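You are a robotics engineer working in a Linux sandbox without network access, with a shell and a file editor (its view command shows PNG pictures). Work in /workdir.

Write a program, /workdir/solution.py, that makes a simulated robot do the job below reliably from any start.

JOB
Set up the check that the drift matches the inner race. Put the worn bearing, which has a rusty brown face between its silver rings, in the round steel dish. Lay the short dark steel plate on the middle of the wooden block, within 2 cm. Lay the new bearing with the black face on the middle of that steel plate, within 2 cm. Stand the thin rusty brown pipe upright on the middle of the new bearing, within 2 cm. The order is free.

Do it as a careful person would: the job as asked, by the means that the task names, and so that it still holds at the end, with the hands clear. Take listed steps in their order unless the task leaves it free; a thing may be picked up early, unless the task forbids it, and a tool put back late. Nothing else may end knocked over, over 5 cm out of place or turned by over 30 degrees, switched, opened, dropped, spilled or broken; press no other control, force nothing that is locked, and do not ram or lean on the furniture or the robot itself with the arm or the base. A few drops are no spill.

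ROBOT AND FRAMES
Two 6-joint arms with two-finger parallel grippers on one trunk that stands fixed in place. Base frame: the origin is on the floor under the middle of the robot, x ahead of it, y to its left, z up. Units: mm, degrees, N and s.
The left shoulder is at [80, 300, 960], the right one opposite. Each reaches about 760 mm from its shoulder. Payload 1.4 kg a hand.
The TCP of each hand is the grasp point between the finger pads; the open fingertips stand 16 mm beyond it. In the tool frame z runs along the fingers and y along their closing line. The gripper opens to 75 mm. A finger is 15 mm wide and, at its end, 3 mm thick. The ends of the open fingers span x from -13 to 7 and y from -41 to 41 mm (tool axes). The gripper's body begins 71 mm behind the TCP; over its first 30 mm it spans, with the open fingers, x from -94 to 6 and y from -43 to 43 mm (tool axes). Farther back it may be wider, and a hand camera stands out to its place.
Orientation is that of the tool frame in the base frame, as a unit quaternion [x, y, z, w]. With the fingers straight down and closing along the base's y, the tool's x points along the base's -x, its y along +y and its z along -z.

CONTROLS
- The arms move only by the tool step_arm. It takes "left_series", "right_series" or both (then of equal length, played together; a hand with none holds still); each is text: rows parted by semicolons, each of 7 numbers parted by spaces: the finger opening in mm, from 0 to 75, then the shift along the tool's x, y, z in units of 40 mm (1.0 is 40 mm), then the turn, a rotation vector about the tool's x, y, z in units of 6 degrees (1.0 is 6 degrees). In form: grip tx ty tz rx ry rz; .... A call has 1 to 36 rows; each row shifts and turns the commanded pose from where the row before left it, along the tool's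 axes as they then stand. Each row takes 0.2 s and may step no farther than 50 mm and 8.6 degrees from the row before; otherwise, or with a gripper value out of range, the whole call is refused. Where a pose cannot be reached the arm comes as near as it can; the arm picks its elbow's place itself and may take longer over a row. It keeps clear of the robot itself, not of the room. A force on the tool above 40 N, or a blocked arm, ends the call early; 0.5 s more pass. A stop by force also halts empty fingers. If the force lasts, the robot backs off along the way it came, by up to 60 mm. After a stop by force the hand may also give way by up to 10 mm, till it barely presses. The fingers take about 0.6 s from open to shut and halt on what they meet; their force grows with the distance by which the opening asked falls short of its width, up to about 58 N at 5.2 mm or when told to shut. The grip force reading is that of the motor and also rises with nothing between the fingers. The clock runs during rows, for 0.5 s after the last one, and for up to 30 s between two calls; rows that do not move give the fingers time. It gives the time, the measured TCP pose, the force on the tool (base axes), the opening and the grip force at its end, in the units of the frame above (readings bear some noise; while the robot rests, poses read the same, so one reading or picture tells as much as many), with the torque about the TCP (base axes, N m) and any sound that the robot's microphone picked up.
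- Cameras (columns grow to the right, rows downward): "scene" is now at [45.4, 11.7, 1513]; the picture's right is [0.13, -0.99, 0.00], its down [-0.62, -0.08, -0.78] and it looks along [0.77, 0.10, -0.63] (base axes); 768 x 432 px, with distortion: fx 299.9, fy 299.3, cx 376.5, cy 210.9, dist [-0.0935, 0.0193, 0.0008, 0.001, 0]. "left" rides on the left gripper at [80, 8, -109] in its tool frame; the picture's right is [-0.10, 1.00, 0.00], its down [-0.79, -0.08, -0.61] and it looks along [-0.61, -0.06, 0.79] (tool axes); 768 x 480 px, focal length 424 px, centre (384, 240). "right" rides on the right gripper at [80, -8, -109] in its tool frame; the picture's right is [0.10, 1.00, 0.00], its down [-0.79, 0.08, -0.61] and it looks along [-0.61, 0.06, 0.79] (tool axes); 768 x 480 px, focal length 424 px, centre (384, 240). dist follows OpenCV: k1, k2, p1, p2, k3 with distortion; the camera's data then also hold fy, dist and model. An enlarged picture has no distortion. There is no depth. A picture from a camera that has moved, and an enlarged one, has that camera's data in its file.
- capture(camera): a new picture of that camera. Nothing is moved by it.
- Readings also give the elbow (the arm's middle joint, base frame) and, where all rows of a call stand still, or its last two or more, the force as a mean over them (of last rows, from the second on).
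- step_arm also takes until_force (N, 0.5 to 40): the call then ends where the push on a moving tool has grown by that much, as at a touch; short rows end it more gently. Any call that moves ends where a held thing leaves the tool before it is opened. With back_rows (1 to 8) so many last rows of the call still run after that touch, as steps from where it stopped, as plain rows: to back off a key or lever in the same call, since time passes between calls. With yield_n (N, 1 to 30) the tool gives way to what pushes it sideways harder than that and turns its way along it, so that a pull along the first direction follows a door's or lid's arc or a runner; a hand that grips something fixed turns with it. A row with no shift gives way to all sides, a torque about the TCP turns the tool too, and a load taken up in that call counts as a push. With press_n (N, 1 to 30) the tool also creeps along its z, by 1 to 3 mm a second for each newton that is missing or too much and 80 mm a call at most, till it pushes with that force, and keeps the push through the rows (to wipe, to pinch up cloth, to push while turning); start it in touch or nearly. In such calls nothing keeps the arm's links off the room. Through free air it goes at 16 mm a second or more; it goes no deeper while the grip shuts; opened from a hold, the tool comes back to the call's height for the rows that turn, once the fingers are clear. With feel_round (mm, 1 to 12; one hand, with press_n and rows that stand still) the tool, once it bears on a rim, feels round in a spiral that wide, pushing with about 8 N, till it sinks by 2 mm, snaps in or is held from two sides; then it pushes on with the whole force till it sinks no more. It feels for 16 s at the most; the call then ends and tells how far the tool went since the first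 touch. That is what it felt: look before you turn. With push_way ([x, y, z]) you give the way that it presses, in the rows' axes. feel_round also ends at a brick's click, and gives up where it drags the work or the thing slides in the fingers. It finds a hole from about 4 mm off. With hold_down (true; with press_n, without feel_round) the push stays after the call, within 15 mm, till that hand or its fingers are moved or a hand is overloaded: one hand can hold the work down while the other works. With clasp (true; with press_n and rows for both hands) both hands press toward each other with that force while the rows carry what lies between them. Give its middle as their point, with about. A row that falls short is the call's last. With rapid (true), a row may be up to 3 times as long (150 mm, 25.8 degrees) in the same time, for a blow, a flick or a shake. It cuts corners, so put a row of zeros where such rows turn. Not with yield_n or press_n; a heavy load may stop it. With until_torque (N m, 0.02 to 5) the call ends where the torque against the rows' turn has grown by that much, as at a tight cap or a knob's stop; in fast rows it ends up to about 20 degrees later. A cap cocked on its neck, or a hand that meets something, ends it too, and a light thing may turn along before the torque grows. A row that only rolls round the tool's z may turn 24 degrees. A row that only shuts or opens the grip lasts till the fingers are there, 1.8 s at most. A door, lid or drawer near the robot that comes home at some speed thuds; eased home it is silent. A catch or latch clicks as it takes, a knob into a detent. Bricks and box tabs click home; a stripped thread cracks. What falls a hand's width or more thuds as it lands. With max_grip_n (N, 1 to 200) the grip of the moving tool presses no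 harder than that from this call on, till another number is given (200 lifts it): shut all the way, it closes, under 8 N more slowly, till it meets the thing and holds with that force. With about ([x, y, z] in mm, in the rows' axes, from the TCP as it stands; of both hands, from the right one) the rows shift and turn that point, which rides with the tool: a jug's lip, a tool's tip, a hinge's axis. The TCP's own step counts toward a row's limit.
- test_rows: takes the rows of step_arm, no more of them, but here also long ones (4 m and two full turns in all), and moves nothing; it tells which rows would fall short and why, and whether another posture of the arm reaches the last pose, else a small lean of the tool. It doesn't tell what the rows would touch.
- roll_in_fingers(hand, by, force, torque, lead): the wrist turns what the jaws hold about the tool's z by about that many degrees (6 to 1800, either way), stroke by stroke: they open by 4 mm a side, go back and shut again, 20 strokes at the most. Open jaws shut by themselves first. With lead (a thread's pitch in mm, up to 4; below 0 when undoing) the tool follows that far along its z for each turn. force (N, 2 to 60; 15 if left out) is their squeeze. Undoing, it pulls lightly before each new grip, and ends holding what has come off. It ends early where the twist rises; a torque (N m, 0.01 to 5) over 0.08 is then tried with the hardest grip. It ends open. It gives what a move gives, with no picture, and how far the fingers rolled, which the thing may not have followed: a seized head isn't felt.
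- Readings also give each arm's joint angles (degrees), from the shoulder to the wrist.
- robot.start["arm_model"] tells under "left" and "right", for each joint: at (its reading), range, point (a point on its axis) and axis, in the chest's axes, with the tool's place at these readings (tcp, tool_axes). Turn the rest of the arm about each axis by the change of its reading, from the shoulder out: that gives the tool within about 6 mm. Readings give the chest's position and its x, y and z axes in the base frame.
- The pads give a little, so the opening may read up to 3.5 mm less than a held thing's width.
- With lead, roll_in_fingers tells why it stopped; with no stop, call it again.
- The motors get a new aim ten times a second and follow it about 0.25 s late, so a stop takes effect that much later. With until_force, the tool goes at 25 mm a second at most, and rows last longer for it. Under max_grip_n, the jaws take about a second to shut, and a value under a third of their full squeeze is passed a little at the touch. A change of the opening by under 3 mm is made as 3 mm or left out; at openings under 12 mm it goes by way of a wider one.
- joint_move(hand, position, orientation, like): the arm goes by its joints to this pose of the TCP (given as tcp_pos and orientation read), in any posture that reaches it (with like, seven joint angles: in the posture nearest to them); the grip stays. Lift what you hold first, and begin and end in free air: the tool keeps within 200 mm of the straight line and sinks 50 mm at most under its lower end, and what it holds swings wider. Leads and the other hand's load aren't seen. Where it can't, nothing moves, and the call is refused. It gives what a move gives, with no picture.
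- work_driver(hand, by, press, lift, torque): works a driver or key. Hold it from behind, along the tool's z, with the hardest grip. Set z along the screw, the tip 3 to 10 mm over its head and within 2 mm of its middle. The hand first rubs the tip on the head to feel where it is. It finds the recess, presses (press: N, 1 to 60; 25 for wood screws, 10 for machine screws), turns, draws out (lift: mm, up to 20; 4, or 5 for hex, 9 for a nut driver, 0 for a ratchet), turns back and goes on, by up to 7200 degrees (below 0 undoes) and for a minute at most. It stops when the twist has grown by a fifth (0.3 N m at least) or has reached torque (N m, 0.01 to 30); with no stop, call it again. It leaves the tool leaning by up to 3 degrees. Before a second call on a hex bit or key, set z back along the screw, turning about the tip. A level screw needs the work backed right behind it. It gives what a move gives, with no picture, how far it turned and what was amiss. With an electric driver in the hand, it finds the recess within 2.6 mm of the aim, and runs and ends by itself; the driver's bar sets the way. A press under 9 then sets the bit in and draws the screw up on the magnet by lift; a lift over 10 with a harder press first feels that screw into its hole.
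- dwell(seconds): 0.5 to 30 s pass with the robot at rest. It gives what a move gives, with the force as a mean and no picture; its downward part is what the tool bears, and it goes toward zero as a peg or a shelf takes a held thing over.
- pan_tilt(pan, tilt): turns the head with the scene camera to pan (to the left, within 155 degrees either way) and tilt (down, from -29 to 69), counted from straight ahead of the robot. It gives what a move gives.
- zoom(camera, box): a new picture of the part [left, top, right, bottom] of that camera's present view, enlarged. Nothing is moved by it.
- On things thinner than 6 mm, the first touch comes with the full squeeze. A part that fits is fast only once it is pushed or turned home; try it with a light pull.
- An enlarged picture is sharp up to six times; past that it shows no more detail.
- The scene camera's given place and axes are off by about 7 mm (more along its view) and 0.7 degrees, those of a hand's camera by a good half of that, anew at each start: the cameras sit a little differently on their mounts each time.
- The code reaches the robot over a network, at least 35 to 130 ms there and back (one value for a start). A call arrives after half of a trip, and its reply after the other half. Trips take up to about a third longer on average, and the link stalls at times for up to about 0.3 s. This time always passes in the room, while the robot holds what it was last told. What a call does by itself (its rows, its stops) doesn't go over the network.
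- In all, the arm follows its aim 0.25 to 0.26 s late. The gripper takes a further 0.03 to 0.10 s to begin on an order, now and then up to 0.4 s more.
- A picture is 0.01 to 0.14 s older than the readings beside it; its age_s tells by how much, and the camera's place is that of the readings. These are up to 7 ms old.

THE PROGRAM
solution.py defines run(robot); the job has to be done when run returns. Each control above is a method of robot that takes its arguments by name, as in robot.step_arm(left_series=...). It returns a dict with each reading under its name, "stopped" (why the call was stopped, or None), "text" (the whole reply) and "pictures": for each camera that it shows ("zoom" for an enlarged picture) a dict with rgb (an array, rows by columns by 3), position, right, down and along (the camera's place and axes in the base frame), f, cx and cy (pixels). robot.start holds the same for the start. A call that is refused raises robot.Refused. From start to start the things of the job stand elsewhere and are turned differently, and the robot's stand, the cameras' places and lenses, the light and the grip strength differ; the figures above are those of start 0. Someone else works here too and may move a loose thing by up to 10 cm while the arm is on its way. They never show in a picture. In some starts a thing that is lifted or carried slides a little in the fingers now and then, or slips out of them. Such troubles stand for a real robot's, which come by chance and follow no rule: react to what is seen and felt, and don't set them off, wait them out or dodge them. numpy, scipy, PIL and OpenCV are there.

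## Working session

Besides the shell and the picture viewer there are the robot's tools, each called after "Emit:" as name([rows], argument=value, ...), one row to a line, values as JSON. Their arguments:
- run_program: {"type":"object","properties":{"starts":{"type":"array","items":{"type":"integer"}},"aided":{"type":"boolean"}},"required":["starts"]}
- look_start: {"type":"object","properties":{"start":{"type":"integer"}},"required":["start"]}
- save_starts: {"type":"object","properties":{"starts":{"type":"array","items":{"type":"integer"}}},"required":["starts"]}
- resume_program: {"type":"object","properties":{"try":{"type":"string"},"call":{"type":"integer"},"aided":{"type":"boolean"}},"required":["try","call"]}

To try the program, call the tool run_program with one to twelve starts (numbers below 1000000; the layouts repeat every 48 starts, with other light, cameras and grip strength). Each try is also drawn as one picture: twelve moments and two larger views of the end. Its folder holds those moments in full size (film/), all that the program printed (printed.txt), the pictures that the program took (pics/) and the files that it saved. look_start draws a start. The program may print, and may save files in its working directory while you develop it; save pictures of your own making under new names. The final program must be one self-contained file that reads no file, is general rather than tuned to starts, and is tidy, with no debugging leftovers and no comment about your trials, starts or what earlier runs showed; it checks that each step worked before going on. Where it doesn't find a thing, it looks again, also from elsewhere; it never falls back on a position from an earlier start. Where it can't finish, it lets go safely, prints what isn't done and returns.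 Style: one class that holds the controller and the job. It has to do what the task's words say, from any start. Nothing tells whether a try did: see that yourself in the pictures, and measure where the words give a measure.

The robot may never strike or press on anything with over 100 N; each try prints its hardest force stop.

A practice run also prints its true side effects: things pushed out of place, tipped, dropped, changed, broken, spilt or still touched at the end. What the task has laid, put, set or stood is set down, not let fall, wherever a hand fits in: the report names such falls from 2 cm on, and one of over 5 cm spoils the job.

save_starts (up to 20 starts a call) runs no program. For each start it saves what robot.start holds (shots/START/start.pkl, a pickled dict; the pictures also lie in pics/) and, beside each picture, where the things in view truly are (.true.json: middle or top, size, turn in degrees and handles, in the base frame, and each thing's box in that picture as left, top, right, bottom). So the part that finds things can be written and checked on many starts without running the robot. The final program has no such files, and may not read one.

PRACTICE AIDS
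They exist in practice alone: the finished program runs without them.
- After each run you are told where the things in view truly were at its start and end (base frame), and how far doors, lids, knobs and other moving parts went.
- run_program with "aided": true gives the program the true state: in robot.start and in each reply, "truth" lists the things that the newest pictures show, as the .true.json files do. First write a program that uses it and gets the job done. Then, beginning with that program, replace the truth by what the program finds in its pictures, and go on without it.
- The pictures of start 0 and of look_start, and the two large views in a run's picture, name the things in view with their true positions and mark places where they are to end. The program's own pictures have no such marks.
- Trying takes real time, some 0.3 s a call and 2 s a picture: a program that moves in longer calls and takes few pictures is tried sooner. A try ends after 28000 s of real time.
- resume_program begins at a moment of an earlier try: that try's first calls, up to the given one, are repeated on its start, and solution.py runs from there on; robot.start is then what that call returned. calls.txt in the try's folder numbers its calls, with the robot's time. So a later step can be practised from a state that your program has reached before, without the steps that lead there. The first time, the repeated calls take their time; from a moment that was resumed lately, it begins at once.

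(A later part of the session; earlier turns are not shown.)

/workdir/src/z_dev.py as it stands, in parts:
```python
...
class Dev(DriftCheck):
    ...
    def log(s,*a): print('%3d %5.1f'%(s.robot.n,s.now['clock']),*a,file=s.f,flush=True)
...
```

Emit:
run_program(starts=[127,128,129,130,131,132,133,134,135,136,137,138], aided=true)

```text
start 127: the program ran to its end; ended at 383 s after 207 calls; force stops 0; side effects: none; picture: runs/029_start127/film.png
truly, at the start (base frame, mm): worn bearing middle [645.0, -28.0, 866.0], turned -160.0 degrees; dish top [596.0, 207.0, 874.0], turned -17.0 degrees; short press plate middle [506.0, -147.0, 866.0], turned -90.0 degrees; hardwood block top [620.0, -128.0, 898.0], turned -90.0 degrees; new bearing middle [578.0, -16.0, 866.0], turned 27.0 degrees; steel drift pipe middle [524.0, -226.0, 872.0], turned -85.0 degrees; steel parts dish middle [596.0, 207.0, 881.0], turned -17.0 degrees; hardwood block middle [620.0, -128.0, 879.0], turned -90.0 degrees; new bearing inner race middle [578.0, -16.0, 866.0], turned to 0.0 degrees (shut 0.0, open 360.0); worn bearing inner race middle [645.0, -28.0, 866.0], turned to 0.0 degrees (shut 0.0, open 360.0); long nut driver middle [748.0, 437.0, 871.0], turned -90.0 degrees
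truly, at the end (base frame, mm): worn bearing middle [593.0, 208.0, 880.0], turned -140.0 degrees; dish top [596.0, 207.0, 874.0], turned -17.0 degrees; short press plate middle [625.0, -130.0, 904.0], turned -160.0 degrees; hardwood block top [620.0, -128.0, 898.0], turned -90.0 degrees; new bearing middle [629.0, -133.0, 916.0], turned 17.0 degrees; steel drift pipe middle [630.0, -132.0, 990.0], turned -35.0 degrees; worn bearing inner race middle [593.0, 208.0, 880.0], turned to 0.0 degrees (shut 0.0, open 360.0); steel parts dish middle [596.0, 207.0, 881.0], turned -17.0 degrees; long nut driver middle [748.0, 437.0, 871.0], turned -90.0 degrees; housing screw middle [715.0, -690.0, 864.0], turned -10.0 degrees
truly, parts that move: new bearing inner race turns from 0 (shut) to 360 (open) degrees: 0 at the start, 0 to 0.6 on the way, 0.6 at the end; worn bearing inner race turns from 0 (shut) to 360 (open) degrees: 0 at the start, 0 to 0 on the way, 0 at the end; front puller jaw turns from -6 (shut) to 28 (open) degrees: -0.3 at the start, -0.3 to -0.3 on the way, -0.3 at the end
Looking again: the plate isn't seen where it was.

start 128: the program ran to its end; ended at 352 s after 199 calls; force stops 0; side effects: none; picture: runs/029_start128/film.png
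truly, at the start (base frame, mm): worn bearing middle [631.0, -21.0, 866.0], turned 138.0 degrees; dish top [615.0, 164.0, 874.0], turned 33.0 degrees; short press plate middle [497.0, -42.0, 866.0], turned -90.0 degrees; hardwood block top [620.0, -124.0, 898.0], turned -90.0 degrees; new bearing middle [570.0, -4.0, 866.0], turned -90.0 degrees; steel drift pipe middle [524.0, -226.0, 872.0], turned -85.0 degrees; steel parts dish middle [615.0, 164.0, 881.0], turned 33.0 degrees; hardwood block middle [620.0, -124.0, 879.0], turned -90.0 degrees; new bearing inner race middle [570.0, -4.0, 866.0], turned to 0.0 degrees (shut 0.0, open 360.0); worn bearing inner race middle [631.0, -21.0, 866.0], turned to 0.0 degrees (shut 0.0, open 360.0); long nut driver middle [748.0, 437.0, 871.0], turned -90.0 degrees
truly, at the end (base frame, mm): worn bearing middle [620.0, 162.0, 880.0], turned 160.0 degrees; dish top [615.0, 164.0, 874.0], turned 33.0 degrees; short press plate middle [623.0, -125.0, 904.0], turned -159.0 degrees; hardwood block top [620.0, -124.0, 898.0], turned -90.0 degrees; new bearing middle [623.0, -126.0, 916.0], turned -101.0 degrees; steel drift pipe middle [623.0, -127.0, 990.0], turned 10.0 degrees; long nut driver middle [748.0, 437.0, 871.0], turned -90.0 degrees; housing screw middle [715.0, -690.0, 864.0], turned -10.0 degrees
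truly, parts that move: new bearing inner race turns from 0 (shut) to 360 (open) degrees: 0 at the start, -0.6 to 0 on the way, -0.6 at the end; worn bearing inner race turns from 0 (shut) to 360 (open) degrees: 0 at the start, 0 to 0 on the way, 0 at the end; repair kit box lid turns from 0 (shut) to 150 (open) degrees: -0 at the start, -0 to -0 on the way, -0 at the end; shaft seal box lid turns from 0 (shut) to 150 (open) degrees: -0 at the start, -0 to -0 on the way, -0 at the end; front puller jaw turns from -6 (shut) to 28 (open) degrees: -0.3 at the start, -0.3 to -0.3 on the way, -0.3 at the end

start 129: the program ran to its end; ended at 355 s after 204 calls; force stops 0; side effects: none; picture: runs/029_start129/film.png
truly, at the start (base frame, mm): worn bearing middle [634.0, 116.0, 866.0], turned -155.0 degrees; short press plate middle [511.0, 30.0, 866.0], turned -90.0 degrees; hardwood block top [620.0, 1.0, 898.0], turned -90.0 degrees; new bearing middle [566.0, 137.0, 866.0], turned -139.0 degrees; steel drift pipe middle [524.0, -226.0, 872.0], turned -85.0 degrees; steel parts dish middle [580.0, 361.0, 881.0], turned 175.0 degrees; new bearing inner race middle [566.0, 137.0, 866.0], turned to 0.0 degrees (shut 0.0, open 360.0); worn bearing inner race middle [634.0, 116.0, 866.0], turned to 0.0 degrees (shut 0.0, open 360.0); hardwood block middle [620.0, 1.0, 879.0], turned -90.0 degrees; long nut driver middle [748.0, 437.0, 871.0], turned -90.0 degrees
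truly, at the end (base frame, mm): worn bearing middle [589.0, 358.0, 880.0], turned -122.0 degrees; dish top [580.0, 361.0, 874.0], turned 176.0 degrees; short press plate middle [625.0, 6.0, 904.0], turned -150.0 degrees; hardwood block top [620.0, 1.0, 898.0], turned -90.0 degrees; new bearing middle [624.0, 5.0, 916.0], turned -149.0 degrees; steel drift pipe middle [624.0, 6.0, 990.0], turned -5.0 degrees; steel parts dish middle [580.0, 361.0, 881.0], turned 176.0 degrees; worn bearing inner race middle [589.0, 358.0, 880.0], turned to 0.0 degrees (shut 0.0, open 360.0); long nut driver middle [748.0, 437.0, 871.0], turned -90.0 degrees; housing screw middle [715.0, -690.0, 864.0], turned -10.0 degrees
truly, parts that move: new bearing inner race turns from 0 (shut) to 360 (open) degrees: 0 at the start, -1.1 to 0 on the way, -1.1 at the end; worn bearing inner race turns from 0 (shut) to 360 (open) degrees: 0 at the start, 0 to 0 on the way, 0 at the end; repair kit box lid turns from 0 (shut) to 150 (open) degrees: -0 at the start, -0 to -0 on the way, -0 at the end

start 130: the program ran to its end; ended at 411 s after 232 calls; force stops 0; side effects: none; picture: runs/029_start130/film.png
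truly, at the start (base frame, mm): worn bearing middle [662.0, 108.0, 866.0], turned 169.0 degrees; dish top [619.0, 310.0, 874.0], turned -153.0 degrees; short press plate middle [501.0, -14.0, 866.0], turned -90.0 degrees; hardwood block top [620.0, -9.0, 898.0], turned -90.0 degrees; new bearing middle [579.0, 100.0, 866.0], turned 61.0 degrees; steel drift pipe middle [524.0, -226.0, 872.0], turned -85.0 degrees; steel parts dish middle [619.0, 310.0, 881.0], turned -153.0 degrees; new bearing inner race middle [579.0, 100.0, 866.0], turned to 0.0 degrees (shut 0.0, open 360.0); worn bearing inner race middle [662.0, 108.0, 866.0], turned to 0.0 degrees (shut 0.0, open 360.0); hardwood block middle [620.0, -9.0, 879.0], turned -90.0 degrees; long nut driver middle [748.0, 437.0, 871.0], turned -90.0 degrees
truly, at the end (base frame, mm): worn bearing middle [628.0, 309.0, 880.0], turned -166.0 degrees; dish top [619.0, 310.0, 874.0], turned -153.0 degrees; short press plate middle [623.0, -14.0, 904.0], turned -28.0 degrees; hardwood block top [620.0, -9.0, 898.0], turned -90.0 degrees; new bearing middle [623.0, -15.0, 916.0], turned 51.0 degrees; steel drift pipe middle [623.0, -15.0, 990.0], turned 84.0 degrees; steel parts dish middle [619.0, 310.0, 881.0], turned -153.0 degrees; worn bearing inner race middle [628.0, 309.0, 880.0], turned to -3.7 degrees (shut 0.0, open 360.0); long nut driver middle [748.0, 437.0, 871.0], turned -90.0 degrees; housing screw middle [715.0, -690.0, 864.0], turned -10.0 degrees
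truly, parts that move: new bearing inner race turns from 0 (shut) to 360 (open) degrees: 0 at the start, -0.2 to 0.6 on the way, 0.6 at the end; worn bearing inner race turns from 0 (shut) to 360 (open) degrees: 0 at the start, -3.7 to 0 on the way, -3.7 at the end; repair kit box lid turns from 0 (shut) to 150 (open) degrees: -0 at the start, -0 to -0 on the way, -0 at the end; shaft seal box lid turns from 0 (shut) to 150 (open) degrees: -0 at the start, -0 to -0 on the way, -0 at the end; bearing box lid turns from 0 (shut) to 150 (open) degrees: -0 at the start, -0 to -0 on the way, -0 at the end; front puller jaw turns from -6 (shut) to 28 (open) degrees: -0.3 at the start, -0.3 to -0.3 on the way, -0.3 at the end; upper puller jaw turns from -6 (shut) to 28 (open) degrees: 21 at the start, 21 to 21 on the way, 21 at the end; puller spindle slides from -60 (shut) to 2 (open) mm: 0 at the start, 0 to 0 on the way, 0 at the end
Looking again: the worn isn't seen where it was.

start 131: the program ran to its end; ended at 365 s after 206 calls; force stops 0; side effects: none; picture: runs/029_start131/film.png
truly, at the start (base frame, mm): worn bearing middle [632.0, 35.0, 866.0], turned -50.0 degrees; dish top [603.0, 265.0, 874.0], turned -41.0 degrees; short press plate middle [539.0, -82.0, 866.0], turned -90.0 degrees; hardwood block top [620.0, -79.0, 898.0], turned -90.0 degrees; new bearing middle [562.0, 51.0, 866.0], turned 11.0 degrees; steel drift pipe middle [524.0, -176.0, 872.0], turned -85.0 degrees; steel parts dish middle [603.0, 265.0, 881.0], turned -41.0 degrees; new bearing inner race middle [562.0, 51.0, 866.0], turned to 0.0 degrees (shut 0.0, open 360.0); hardwood block middle [620.0, -79.0, 879.0], turned -90.0 degrees; worn bearing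 inner race middle [632.0, 35.0, 866.0], turned to 0.0 degrees (shut 0.0, open 360.0)
truly, at the end (base frame, mm): worn bearing middle [612.0, 264.0, 880.0], turned -31.0 degrees; dish top [603.0, 265.0, 874.0], turned -41.0 degrees; short press plate middle [617.0, -78.0, 904.0], turned -159.0 degrees; hardwood block top [620.0, -79.0, 898.0], turned -90.0 degrees; new bearing middle [619.0, -78.0, 916.0], turned 2.0 degrees; steel drift pipe middle [620.0, -78.0, 990.0], turned -1.0 degrees; steel parts dish middle [603.0, 265.0, 881.0], turned -41.0 degrees; worn bearing inner race middle [612.0, 264.0, 880.0], turned to -0.0 degrees (shut 0.0, open 360.0); long nut driver middle [748.0, 487.0, 871.0], turned -90.0 degrees; housing screw middle [715.0, -640.0, 864.0], turned -10.0 degrees; housing screw middle [723.0, -675.0, 864.0], turned -1.0 degrees
truly, parts that move: new bearing inner race turns from 0 (shut) to 360 (open) degrees: 0 at the start, -0.2 to 0.6 on the way, -0.2 at the end; worn bearing inner race turns from 0 (shut) to 360 (open) degrees: 0 at the start, 0 to 0 on the way, -0 at the end; shaft seal box lid turns from 0 (shut) to 150 (open) degrees: -0 at the start, -0 to -0 on the way, -0 at the end; repair kit box lid turns from 0 (shut) to 150 (open) degrees: -0 at the start, -0 to -0 on the way, -0 at the end

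start 132: the program ran to its end; ended at 385 s after 209 calls; force stops 0; side effects: none; picture: runs/029_start132/film.png
truly, at the start (base frame, mm): worn bearing middle [644.0, 22.0, 866.0], turned 11.0 degrees; dish top [582.0, 207.0, 874.0], turned 147.0 degrees; short press plate middle [493.0, -61.0, 866.0], turned -90.0 degrees; hardwood block top [620.0, -91.0, 898.0], turned -90.0 degrees; new bearing middle [582.0, 36.0, 866.0], turned 27.0 degrees; steel drift pipe middle [524.0, -226.0, 872.0], turned -85.0 degrees; steel parts dish middle [582.0, 207.0, 881.0], turned 147.0 degrees; hardwood block middle [620.0, -91.0, 879.0], turned -90.0 degrees; new bearing inner race middle [582.0, 36.0, 866.0], turned to 0.0 degrees (shut 0.0, open 360.0); worn bearing inner race middle [644.0, 22.0, 866.0], turned to 0.0 degrees (shut 0.0, open 360.0); long nut driver middle [748.0, 437.0, 871.0], turned -90.0 degrees
truly, at the end (base frame, mm): worn bearing middle [586.0, 210.0, 880.0], turned 30.0 degrees; dish top [582.0, 207.0, 874.0], turned 147.0 degrees; short press plate middle [620.0, -90.0, 904.0], turned -149.0 degrees; hardwood block top [620.0, -91.0, 898.0], turned -90.0 degrees; new bearing middle [623.0, -91.0, 916.0], turned 16.0 degrees; steel drift pipe middle [622.0, -90.0, 990.0], turned -7.0 degrees; worn bearing inner race middle [586.0, 210.0, 880.0], turned to 0.0 degrees (shut 0.0, open 360.0); steel parts dish middle [582.0, 207.0, 881.0], turned 147.0 degrees; long nut driver middle [748.0, 437.0, 871.0], turned -90.0 degrees; housing screw middle [715.0, -690.0, 864.0], turned -10.0 degrees
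truly, parts that move: new bearing inner race turns from 0 (shut) to 360 (open) degrees: 0 at the start, -1.2 to 0 on the way, -0.7 at the end; worn bearing inner race turns from 0 (shut) to 360 (open) degrees: 0 at the start, 0 to 0 on the way, 0 at the end
Looking again: the plate isn't seen where it was.

start 133: the program ran to its end; ended at 348 s after 195 calls; force stops 0; side effects: none; picture: runs/029_start133/film.png
truly, at the start (base frame, mm): worn bearing middle [628.0, 82.0, 866.0], turned -177.0 degrees; dish top [597.0, 260.0, 874.0], turned 122.0 degrees; short press plate middle [513.0, -79.0, 866.0], turned -90.0 degrees; hardwood block top [620.0, -70.0, 898.0], turned -90.0 degrees; new bearing middle [550.0, 62.0, 866.0], turned 151.0 degrees; steel drift pipe middle [524.0, -176.0, 872.0], turned -85.0 degrees; steel parts dish middle [597.0, 260.0, 881.0], turned 122.0 degrees; new bearing inner race middle [550.0, 62.0, 866.0], turned to 0.0 degrees (shut 0.0, open 360.0); hardwood block middle [620.0, -70.0, 879.0], turned -90.0 degrees; worn bearing inner race middle [628.0, 82.0, 866.0], turned to 0.0 degrees (shut 0.0, open 360.0)
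truly, at the end (base frame, mm): worn bearing middle [606.0, 264.0, 880.0], turned -160.0 degrees; dish top [597.0, 260.0, 874.0], turned 122.0 degrees; short press plate middle [620.0, -68.0, 904.0], turned -149.0 degrees; hardwood block top [620.0, -70.0, 898.0], turned -90.0 degrees; new bearing middle [621.0, -70.0, 916.0], turned 130.0 degrees; steel drift pipe middle [620.0, -69.0, 990.0], turned 27.0 degrees; steel parts dish middle [597.0, 260.0, 881.0], turned 122.0 degrees; worn bearing inner race middle [606.0, 264.0, 880.0], turned to 0.0 degrees (shut 0.0, open 360.0); housing screw middle [715.0, -640.0, 864.0], turned -10.0 degrees; long nut driver middle [748.0, 487.0, 871.0], turned -90.0 degrees; housing screw middle [723.0, -675.0, 864.0], turned -1.0 degrees; housing screw middle [715.0, -710.0, 864.0], turned 8.0 degrees
truly, parts that move: new bearing inner race turns from 0 (shut) to 360 (open) degrees: 0 at the start, 0 to 0.4 on the way, 0.3 at the end; worn bearing inner race turns from 0 (shut) to 360 (open) degrees: 0 at the start, 0 to 0 on the way, 0 at the end; shaft seal box lid turns from 0 (shut) to 150 (open) degrees: -0 at the start, -0 to -0 on the way, -0 at the end

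start 134: the program ran to its end; ended at 342 s after 197 calls; force stops 0; side effects: none; picture: runs/029_start134/film.png
truly, at the start (base frame, mm): worn bearing middle [670.0, 21.0, 866.0], turned -168.0 degrees; dish top [605.0, 271.0, 874.0], turned 82.0 degrees; short press plate middle [528.0, -218.0, 866.0], turned -90.0 degrees; hardwood block top [620.0, -108.0, 898.0], turned -90.0 degrees; new bearing middle [575.0, 30.0, 866.0], turned -60.0 degrees; steel drift pipe middle [524.0, -326.0, 872.0], turned -85.0 degrees; steel parts dish middle [605.0, 271.0, 881.0], turned 82.0 degrees; hardwood block middle [620.0, -108.0, 879.0], turned -90.0 degrees; new bearing inner race middle [575.0, 30.0, 866.0], turned to 0.0 degrees (shut 0.0, open 360.0); long nut driver middle [748.0, 337.0, 871.0], turned -90.0 degrees; worn bearing inner race middle [670.0, 21.0, 866.0], turned to 0.0 degrees (shut 0.0, open 360.0)
truly, at the end (base frame, mm): worn bearing middle [601.0, 272.0, 880.0], turned -148.0 degrees; dish top [605.0, 271.0, 874.0], turned 82.0 degrees; short press plate middle [621.0, -107.0, 904.0], turned -158.0 degrees; hardwood block top [620.0, -108.0, 898.0], turned -90.0 degrees; new bearing middle [622.0, -107.0, 916.0], turned -70.0 degrees; steel drift pipe middle [621.0, -106.0, 990.0], turned 10.0 degrees; worn bearing inner race middle [601.0, 272.0, 880.0], turned to 0.0 degrees (shut 0.0, open 360.0); steel parts dish middle [605.0, 271.0, 881.0], turned 82.0 degrees; long nut driver middle [748.0, 337.0, 871.0], turned -90.0 degrees
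truly, parts that move: new bearing inner race turns from 0 (shut) to 360 (open) degrees: 0 at the start, -0.2 to 0 on the way, -0.1 at the end; worn bearing inner race turns from 0 (shut) to 360 (open) degrees: 0 at the start, 0 to 0 on the way, 0 at the end; repair kit box lid turns from 0 (shut) to 150 (open) degrees: -0 at the start, -0 to -0 on the way, -0 at the end; shaft seal box lid turns from 0 (shut) to 150 (open) degrees: -0 at the start, -0 to -0 on the way, -0 at the end; front puller jaw turns from -6 (shut) to 28 (open) degrees: -0.3 at the start, -0.3 to -0.3 on the way, -0.3 at the end

start 135: the program ran to its end; ended at 426 s after 235 calls; force stops 0; side effects: none; picture: runs/029_start135/film.png
truly, at the start (base frame, mm): worn bearing middle [717.0, -58.0, 866.0], turned -23.0 degrees; dish top [655.0, 77.0, 874.0], turned -83.0 degrees; short press plate middle [546.0, -110.0, 866.0], turned -90.0 degrees; hardwood block top [670.0, -158.0, 898.0], turned -90.0 degrees; new bearing middle [615.0, -56.0, 866.0], turned -69.0 degrees; steel drift pipe middle [574.0, -276.0, 872.0], turned -85.0 degrees; hardwood block middle [670.0, -158.0, 879.0], turned -90.0 degrees; new bearing inner race middle [615.0, -56.0, 866.0], turned to 0.0 degrees (shut 0.0, open 360.0); steel parts dish middle [655.0, 77.0, 881.0], turned -83.0 degrees; worn bearing inner race middle [717.0, -58.0, 866.0], turned to 0.0 degrees (shut 0.0, open 360.0); long nut driver middle [798.0, 387.0, 871.0], turned -90.0 degrees
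truly, at the end (base frame, mm): worn bearing middle [650.0, 70.0, 880.0], turned 7.0 degrees; dish top [655.0, 77.0, 874.0], turned -83.0 degrees; short press plate middle [674.0, -159.0, 904.0], turned -160.0 degrees; hardwood block top [670.0, -158.0, 898.0], turned -90.0 degrees; new bearing middle [676.0, -160.0, 916.0], turned -80.0 degrees; steel drift pipe middle [677.0, -159.0, 990.0], turned 148.0 degrees
truly, parts that move: new bearing inner race turns from 0 (shut) to 360 (open) degrees: 0 at the start, 0 to 0.2 on the way, 0.2 at the end; worn bearing inner race turns from 0 (shut) to 360 (open) degrees: 0 at the start, -2.7 to 0 on the way, -2.4 at the end; repair kit box lid turns from 0 (shut) to 150 (open) degrees: -0 at the start, -0 to -0 on the way, -0 at the end; front puller jaw turns from -6 (shut) to 28 (open) degrees: -0.3 at the start, -0.3 to -0.3 on the way, -0.3 at the end; upper puller jaw turns from -6 (shut) to 28 (open) degrees: 21 at the start, 21 to 21 on the way, 21 at the end; puller spindle slides from -60 (shut) to 2 (open) mm: 0 at the start, 0 to 0 on the way, 0 at the end
Looking again: the pipe isn't seen where it was.

start 136: the program ran to its end; ended at 383 s after 212 calls; force stops 0; side effects: none; picture: runs/029_start136/film.png
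truly, at the start (base frame, mm): worn bearing middle [624.0, 13.0, 866.0], turned -77.0 degrees; dish top [583.0, 185.0, 874.0], turned 26.0 degrees; short press plate middle [496.0, -76.0, 866.0], turned -90.0 degrees; hardwood block top [620.0, -90.0, 898.0], turned -90.0 degrees; new bearing middle [551.0, 20.0, 866.0], turned -64.0 degrees; steel drift pipe middle [524.0, -226.0, 872.0], turned -85.0 degrees; steel parts dish middle [583.0, 185.0, 881.0], turned 26.0 degrees; hardwood block middle [620.0, -90.0, 879.0], turned -90.0 degrees; new bearing inner race middle [551.0, 20.0, 866.0], turned to 0.0 degrees (shut 0.0, open 360.0); worn bearing inner race middle [624.0, 13.0, 866.0], turned to 0.0 degrees (shut 0.0, open 360.0); long nut driver middle [748.0, 437.0, 871.0], turned -90.0 degrees
truly, at the end (base frame, mm): worn bearing middle [581.0, 186.0, 880.0], turned -57.0 degrees; dish top [583.0, 185.0, 874.0], turned 26.0 degrees; short press plate middle [619.0, -90.0, 904.0], turned -160.0 degrees; hardwood block top [620.0, -90.0, 898.0], turned -90.0 degrees; new bearing middle [622.0, -89.0, 916.0], turned -79.0 degrees; steel drift pipe middle [622.0, -88.0, 990.0], turned -9.0 degrees; worn bearing inner race middle [581.0, 186.0, 880.0], turned to 0.0 degrees (shut 0.0, open 360.0); steel parts dish middle [583.0, 185.0, 881.0], turned 26.0 degrees; long nut driver middle [748.0, 437.0, 871.0], turned -90.0 degrees; housing screw middle [715.0, -690.0, 864.0], turned -10.0 degrees
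truly, parts that move: new bearing inner race turns from 0 (shut) to 360 (open) degrees: 0 at the start, -0.1 to 1.6 on the way, 1.6 at the end; worn bearing inner race turns from 0 (shut) to 360 (open) degrees: 0 at the start, 0 to 0 on the way, 0 at the end
Looking again: the right arm was stopped: stopped in row 4 (right hand): the held thing left the tool; the commanded pose is now the measured one.

start 137: the program ran to its end; ended at 392 s after 221 calls; force stops 0; side effects: none; picture: runs/029_start137/film.png
truly, at the start (base frame, mm): worn bearing middle [702.0, -68.0, 866.0], turned 61.0 degrees; dish top [652.0, 190.0, 874.0], turned 72.0 degrees; short press plate middle [572.0, -197.0, 866.0], turned -90.0 degrees; hardwood block top [670.0, -173.0, 898.0], turned -90.0 degrees; new bearing middle [607.0, -60.0, 866.0], turned 171.0 degrees; steel drift pipe middle [574.0, -276.0, 872.0], turned -85.0 degrees; steel parts dish middle [652.0, 190.0, 881.0], turned 72.0 degrees; hardwood block middle [670.0, -173.0, 879.0], turned -90.0 degrees; new bearing inner race middle [607.0, -60.0, 866.0], turned to 0.0 degrees (shut 0.0, open 360.0); worn bearing inner race middle [702.0, -68.0, 866.0], turned to 0.0 degrees (shut 0.0, open 360.0); long nut driver middle [798.0, 387.0, 871.0], turned -90.0 degrees
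truly, at the end (base frame, mm): worn bearing middle [653.0, 190.0, 880.0], turned 101.0 degrees; dish top [652.0, 190.0, 874.0], turned 72.0 degrees; short press plate middle [670.0, -172.0, 904.0], turned -169.0 degrees; hardwood block top [670.0, -173.0, 898.0], turned -90.0 degrees; new bearing middle [671.0, -174.0, 916.0], turned 161.0 degrees; steel drift pipe middle [670.0, -175.0, 990.0], turned 11.0 degrees; worn bearing inner race middle [653.0, 190.0, 880.0], turned to 0.0 degrees (shut 0.0, open 360.0); steel parts dish middle [652.0, 190.0, 881.0], turned 72.0 degrees
truly, parts that move: new bearing inner race turns from 0 (shut) to 360 (open) degrees: 0 at the start, -9.9 to 0 on the way, -9.9 at the end; worn bearing inner race turns from 0 (shut) to 360 (open) degrees: 0 at the start, 0 to 0 on the way, 0 at the end; front puller jaw turns from -6 (shut) to 28 (open) degrees: -0.3 at the start, -0.3 to -0.3 on the way, -0.3 at the end; upper puller jaw turns from -6 (shut) to 28 (open) degrees: 21 at the start, 21 to 21 on the way, 21 at the end; puller spindle slides from -60 (shut) to 2 (open) mm: 0 at the start, 0 to 0 on the way, 0 at the end

start 138: the program ran to its end; ended at 416 s after 226 calls; force stops 0; side effects: none; picture: runs/029_start138/film.png
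truly, at the start (base frame, mm): worn bearing middle [632.0, 89.0, 866.0], turned 34.0 degrees; dish top [601.0, 235.0, 874.0], turned -179.0 degrees; short press plate middle [509.0, -55.0, 866.0], turned -90.0 degrees; hardwood block top [620.0, -46.0, 898.0], turned -90.0 degrees; new bearing middle [561.0, 90.0, 866.0], turned 9.0 degrees; steel drift pipe middle [524.0, -176.0, 872.0], turned -85.0 degrees; steel parts dish middle [601.0, 235.0, 881.0], turned -179.0 degrees; new bearing inner race middle [561.0, 90.0, 866.0], turned to 0.0 degrees (shut 0.0, open 360.0); worn bearing inner race middle [632.0, 89.0, 866.0], turned to 0.0 degrees (shut 0.0, open 360.0); hardwood block middle [620.0, -46.0, 879.0], turned -90.0 degrees
truly, at the end (base frame, mm): worn bearing middle [601.0, 238.0, 880.0], turned 42.0 degrees; dish top [601.0, 235.0, 874.0], turned -179.0 degrees; short press plate middle [617.0, -47.0, 904.0], turned -41.0 degrees; hardwood block top [620.0, -46.0, 898.0], turned -90.0 degrees; new bearing middle [624.0, -54.0, 916.0], turned -2.0 degrees; steel drift pipe middle [624.0, -55.0, 990.0], turned 45.0 degrees; worn bearing inner race middle [601.0, 238.0, 880.0], turned to 0.0 degrees (shut 0.0, open 360.0); steel parts dish middle [601.0, 235.0, 881.0], turned -179.0 degrees; long nut driver middle [748.0, 487.0, 871.0], turned -90.0 degrees; housing screw middle [715.0, -640.0, 864.0], turned -10.0 degrees; housing screw middle [723.0, -675.0, 864.0], turned -1.0 degrees
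truly, parts that move: new bearing inner race turns from 0 (shut) to 360 (open) degrees: 0 at the start, -0.7 to 0.2 on the way, -0.7 at the end; worn bearing inner race turns from 0 (shut) to 360 (open) degrees: 0 at the start, 0 to 0 on the way, 0 at the end; shaft seal box lid turns from 0 (shut) to 150 (open) degrees: -0 at the start, -0 to -0 on the way, -0 at the end; front puller jaw turns from -6 (shut) to 28 (open) degrees: -0.3 at the start, -0.3 to -0.3 on the way, -0.3 at the end
Looking again: the right arm was stopped: stopped in row 6 (right hand): the held thing left the tool; the commanded pose is now the measured one.
```

```bash
cd /workdir && cat > chk.py <<'EOF'
import sys,glob,re,numpy as np
for d in sorted(glob.glob('runs/%s_start*'%sys.argv[1])):
    L=open(d+'/log.txt').read().split('\n'); M={}; loc={}
    for l in L:
        if ' survey ' in l:
            for n,m in re.findall(r'(\w+) (-?\d\.\d\d) ',l): M[n]=min(M.get(n,9),float(m))
        for n,m in re.findall(r'located (\w+) (-?\d\.\d\d)',l): loc.setdefault(n,[]).append(float(m))
    st=[re.sub(r'\s+',' ',re.sub(r'q \[.*?\]','',l.split('stands')[1])) for l in L if 'stands' in l]
    print(d[-3:],'minmerit',' '.join('%s %.2f'%x for x in M.items()),'| loc',' '.join('%s %.2f'%(n[:2],min(v)) for n,v in loc.items()),'| side',sum('SIDE' in l for l in L),'moves',sum('MOVE' in l for l in L),L[-2].split('real')[-1])
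    for s in st[-3:]: print('      ',s)
EOF
python3 chk.py 029
```

```text
127 minmerit block 0.67 dish 0.47 plate 0.68 new 0.55 worn 0.61 pipe 0.54 | loc bl 0.53 wo 0.61 di 0.45 pl 0.15 ne 0.51 pi 0.57 | side 3 moves 6  544
        foot [0.8 0.2 0.1] tilt [ 0.3 -1.1] mid [ 1.1 -1.1] TRUE mid [1.3 0.6] t 0
128 minmerit block 0.64 dish 0.42 plate 0.61 new 0.47 worn 0.57 pipe 0.53 | loc bl 0.56 wo 0.59 di 0.51 pl 0.60 ne 0.42 pi 0.58 | side 3 moves 5  473
        foot [-0.1 -1.2 0.5] tilt [-0.3 0.9] mid [-0.5 -0.2] TRUE mid [-0.9 0.3] t 1
129 minmerit block 0.66 dish 0.40 plate 0.63 new 0.54 worn 0.50 pipe 0.51 | loc bl 0.48 wo 0.73 di 0.45 pl 0.66 ne 0.48 pi 0.52 | side 3 moves 5  488
        foot [-0.1 0.8 -1.8] tilt [-0.6 -0.3] mid [-0.8 0.5] TRUE mid [-0.4 1.4] t 1
130 minmerit block 0.43 dish 0.45 plate 0.53 new 0.50 worn 0.51 pipe 0.50 | loc bl 0.49 wo 0.12 pl 0.63 ne 0.38 di 0.55 pi 0.54 | side 3 moves 7  649
        foot [-1.2 0.4 1. ] tilt [-0.1 0.9] mid [-1.3 1.5] TRUE mid [0. 0.] t 0
131 minmerit block 0.67 dish 0.47 plate 0.72 new 0.54 worn 0.55 pipe 0.52 | loc bl 0.47 wo 0.67 di 0.47 pl 0.57 ne 0.50 pi 0.54 | side 3 moves 5  499
        foot [ 0.9 -0.3 0.5] tilt [-0.6 1.4] mid [0.1 1.4] TRUE mid [0.6 1.9] t 2
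132 minmerit block 0.62 dish 0.44 plate 0.57 new 0.55 worn 0.52 pipe 0.52 | loc bl 0.51 wo 0.65 di 0.48 pl 0.12 ne 0.41 pi 0.58 | side 3 moves 6  569
        foot [-0.4 1. -1.6] tilt [-0.2 1. ] mid [-0.6 2.2] TRUE mid [-1.2 2.6] t 1
133 minmerit block 0.65 dish 0.45 plate 0.64 new 0.56 worn 0.58 pipe 0.54 | loc bl 0.52 wo 0.69 di 0.47 pl 0.62 ne 0.43 pi 0.56 | side 3 moves 5  499
        foot [-1.2 1.5 0.5] tilt [ 0.3 -0.5] mid [-0.9 0.9] TRUE mid [-0.6 1.3] t 0
134 minmerit block 0.63 dish 0.49 plate 0.66 new 0.50 worn 0.55 pipe 0.54 | loc bl 0.54 wo 0.57 di 0.50 pl 0.59 ne 0.45 pi 0.56 | side 3 moves 5  460
        foot [-0.7 1.8 -1.7] tilt [ 1. -0.6] mid [0.5 1.1] TRUE mid [0.3 0.9] t 1
135 minmerit block 0.50 dish 0.45 plate 0.57 new 0.51 worn 0.58 pipe 0.53 | loc bl 0.52 pl 0.62 ne 0.46 wo 0.50 di 0.46 pi 0.28 | side 3 moves 7  653
        foot [0.5 0.8 0.2] tilt [ 0.5 -0.3] mid [1.1 0.4] TRUE mid [-0.8 1.2] t 2
136 minmerit block 0.56 dish 0.48 plate 0.59 new 0.55 worn 0.53 pipe 0.54 | loc bl 0.51 wo 0.63 di 0.49 pl 0.59 ne 0.46 pi 0.54 | side 3 moves 6  539
        foot [ 0.3 1.2 -1.8] tilt [-0.1 0.6] mid [0.1 2. ] TRUE mid [-0.3 2.2] t 1
137 minmerit block 0.44 dish 0.44 plate 0.55 new 0.55 worn 0.59 pipe 0.51 | loc bl 0.52 pl 0.59 ne 0.39 wo 0.57 di 0.45 pi 0.47 | side 3 moves 6  613
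        foot [ 0.6 -1. 0.4] tilt [0.2 0.1] mid [ 0.9 -0.9] TRUE mid [ 0.8 -1.2] t 0
138 minmerit block 0.60 dish 0.49 plate 0.66 new 0.54 worn 0.52 pipe 0.46 | loc bl 0.52 wo 0.69 di 0.49 pl 0.52 ne 0.34 pi 0.54 | side 3 moves 6  615
        foot [-1.9 -1.3 1.3] tilt [-0.3 0.2] mid [-2.2 -1.1] TRUE mid [-1.4 -0.4] t 1
```

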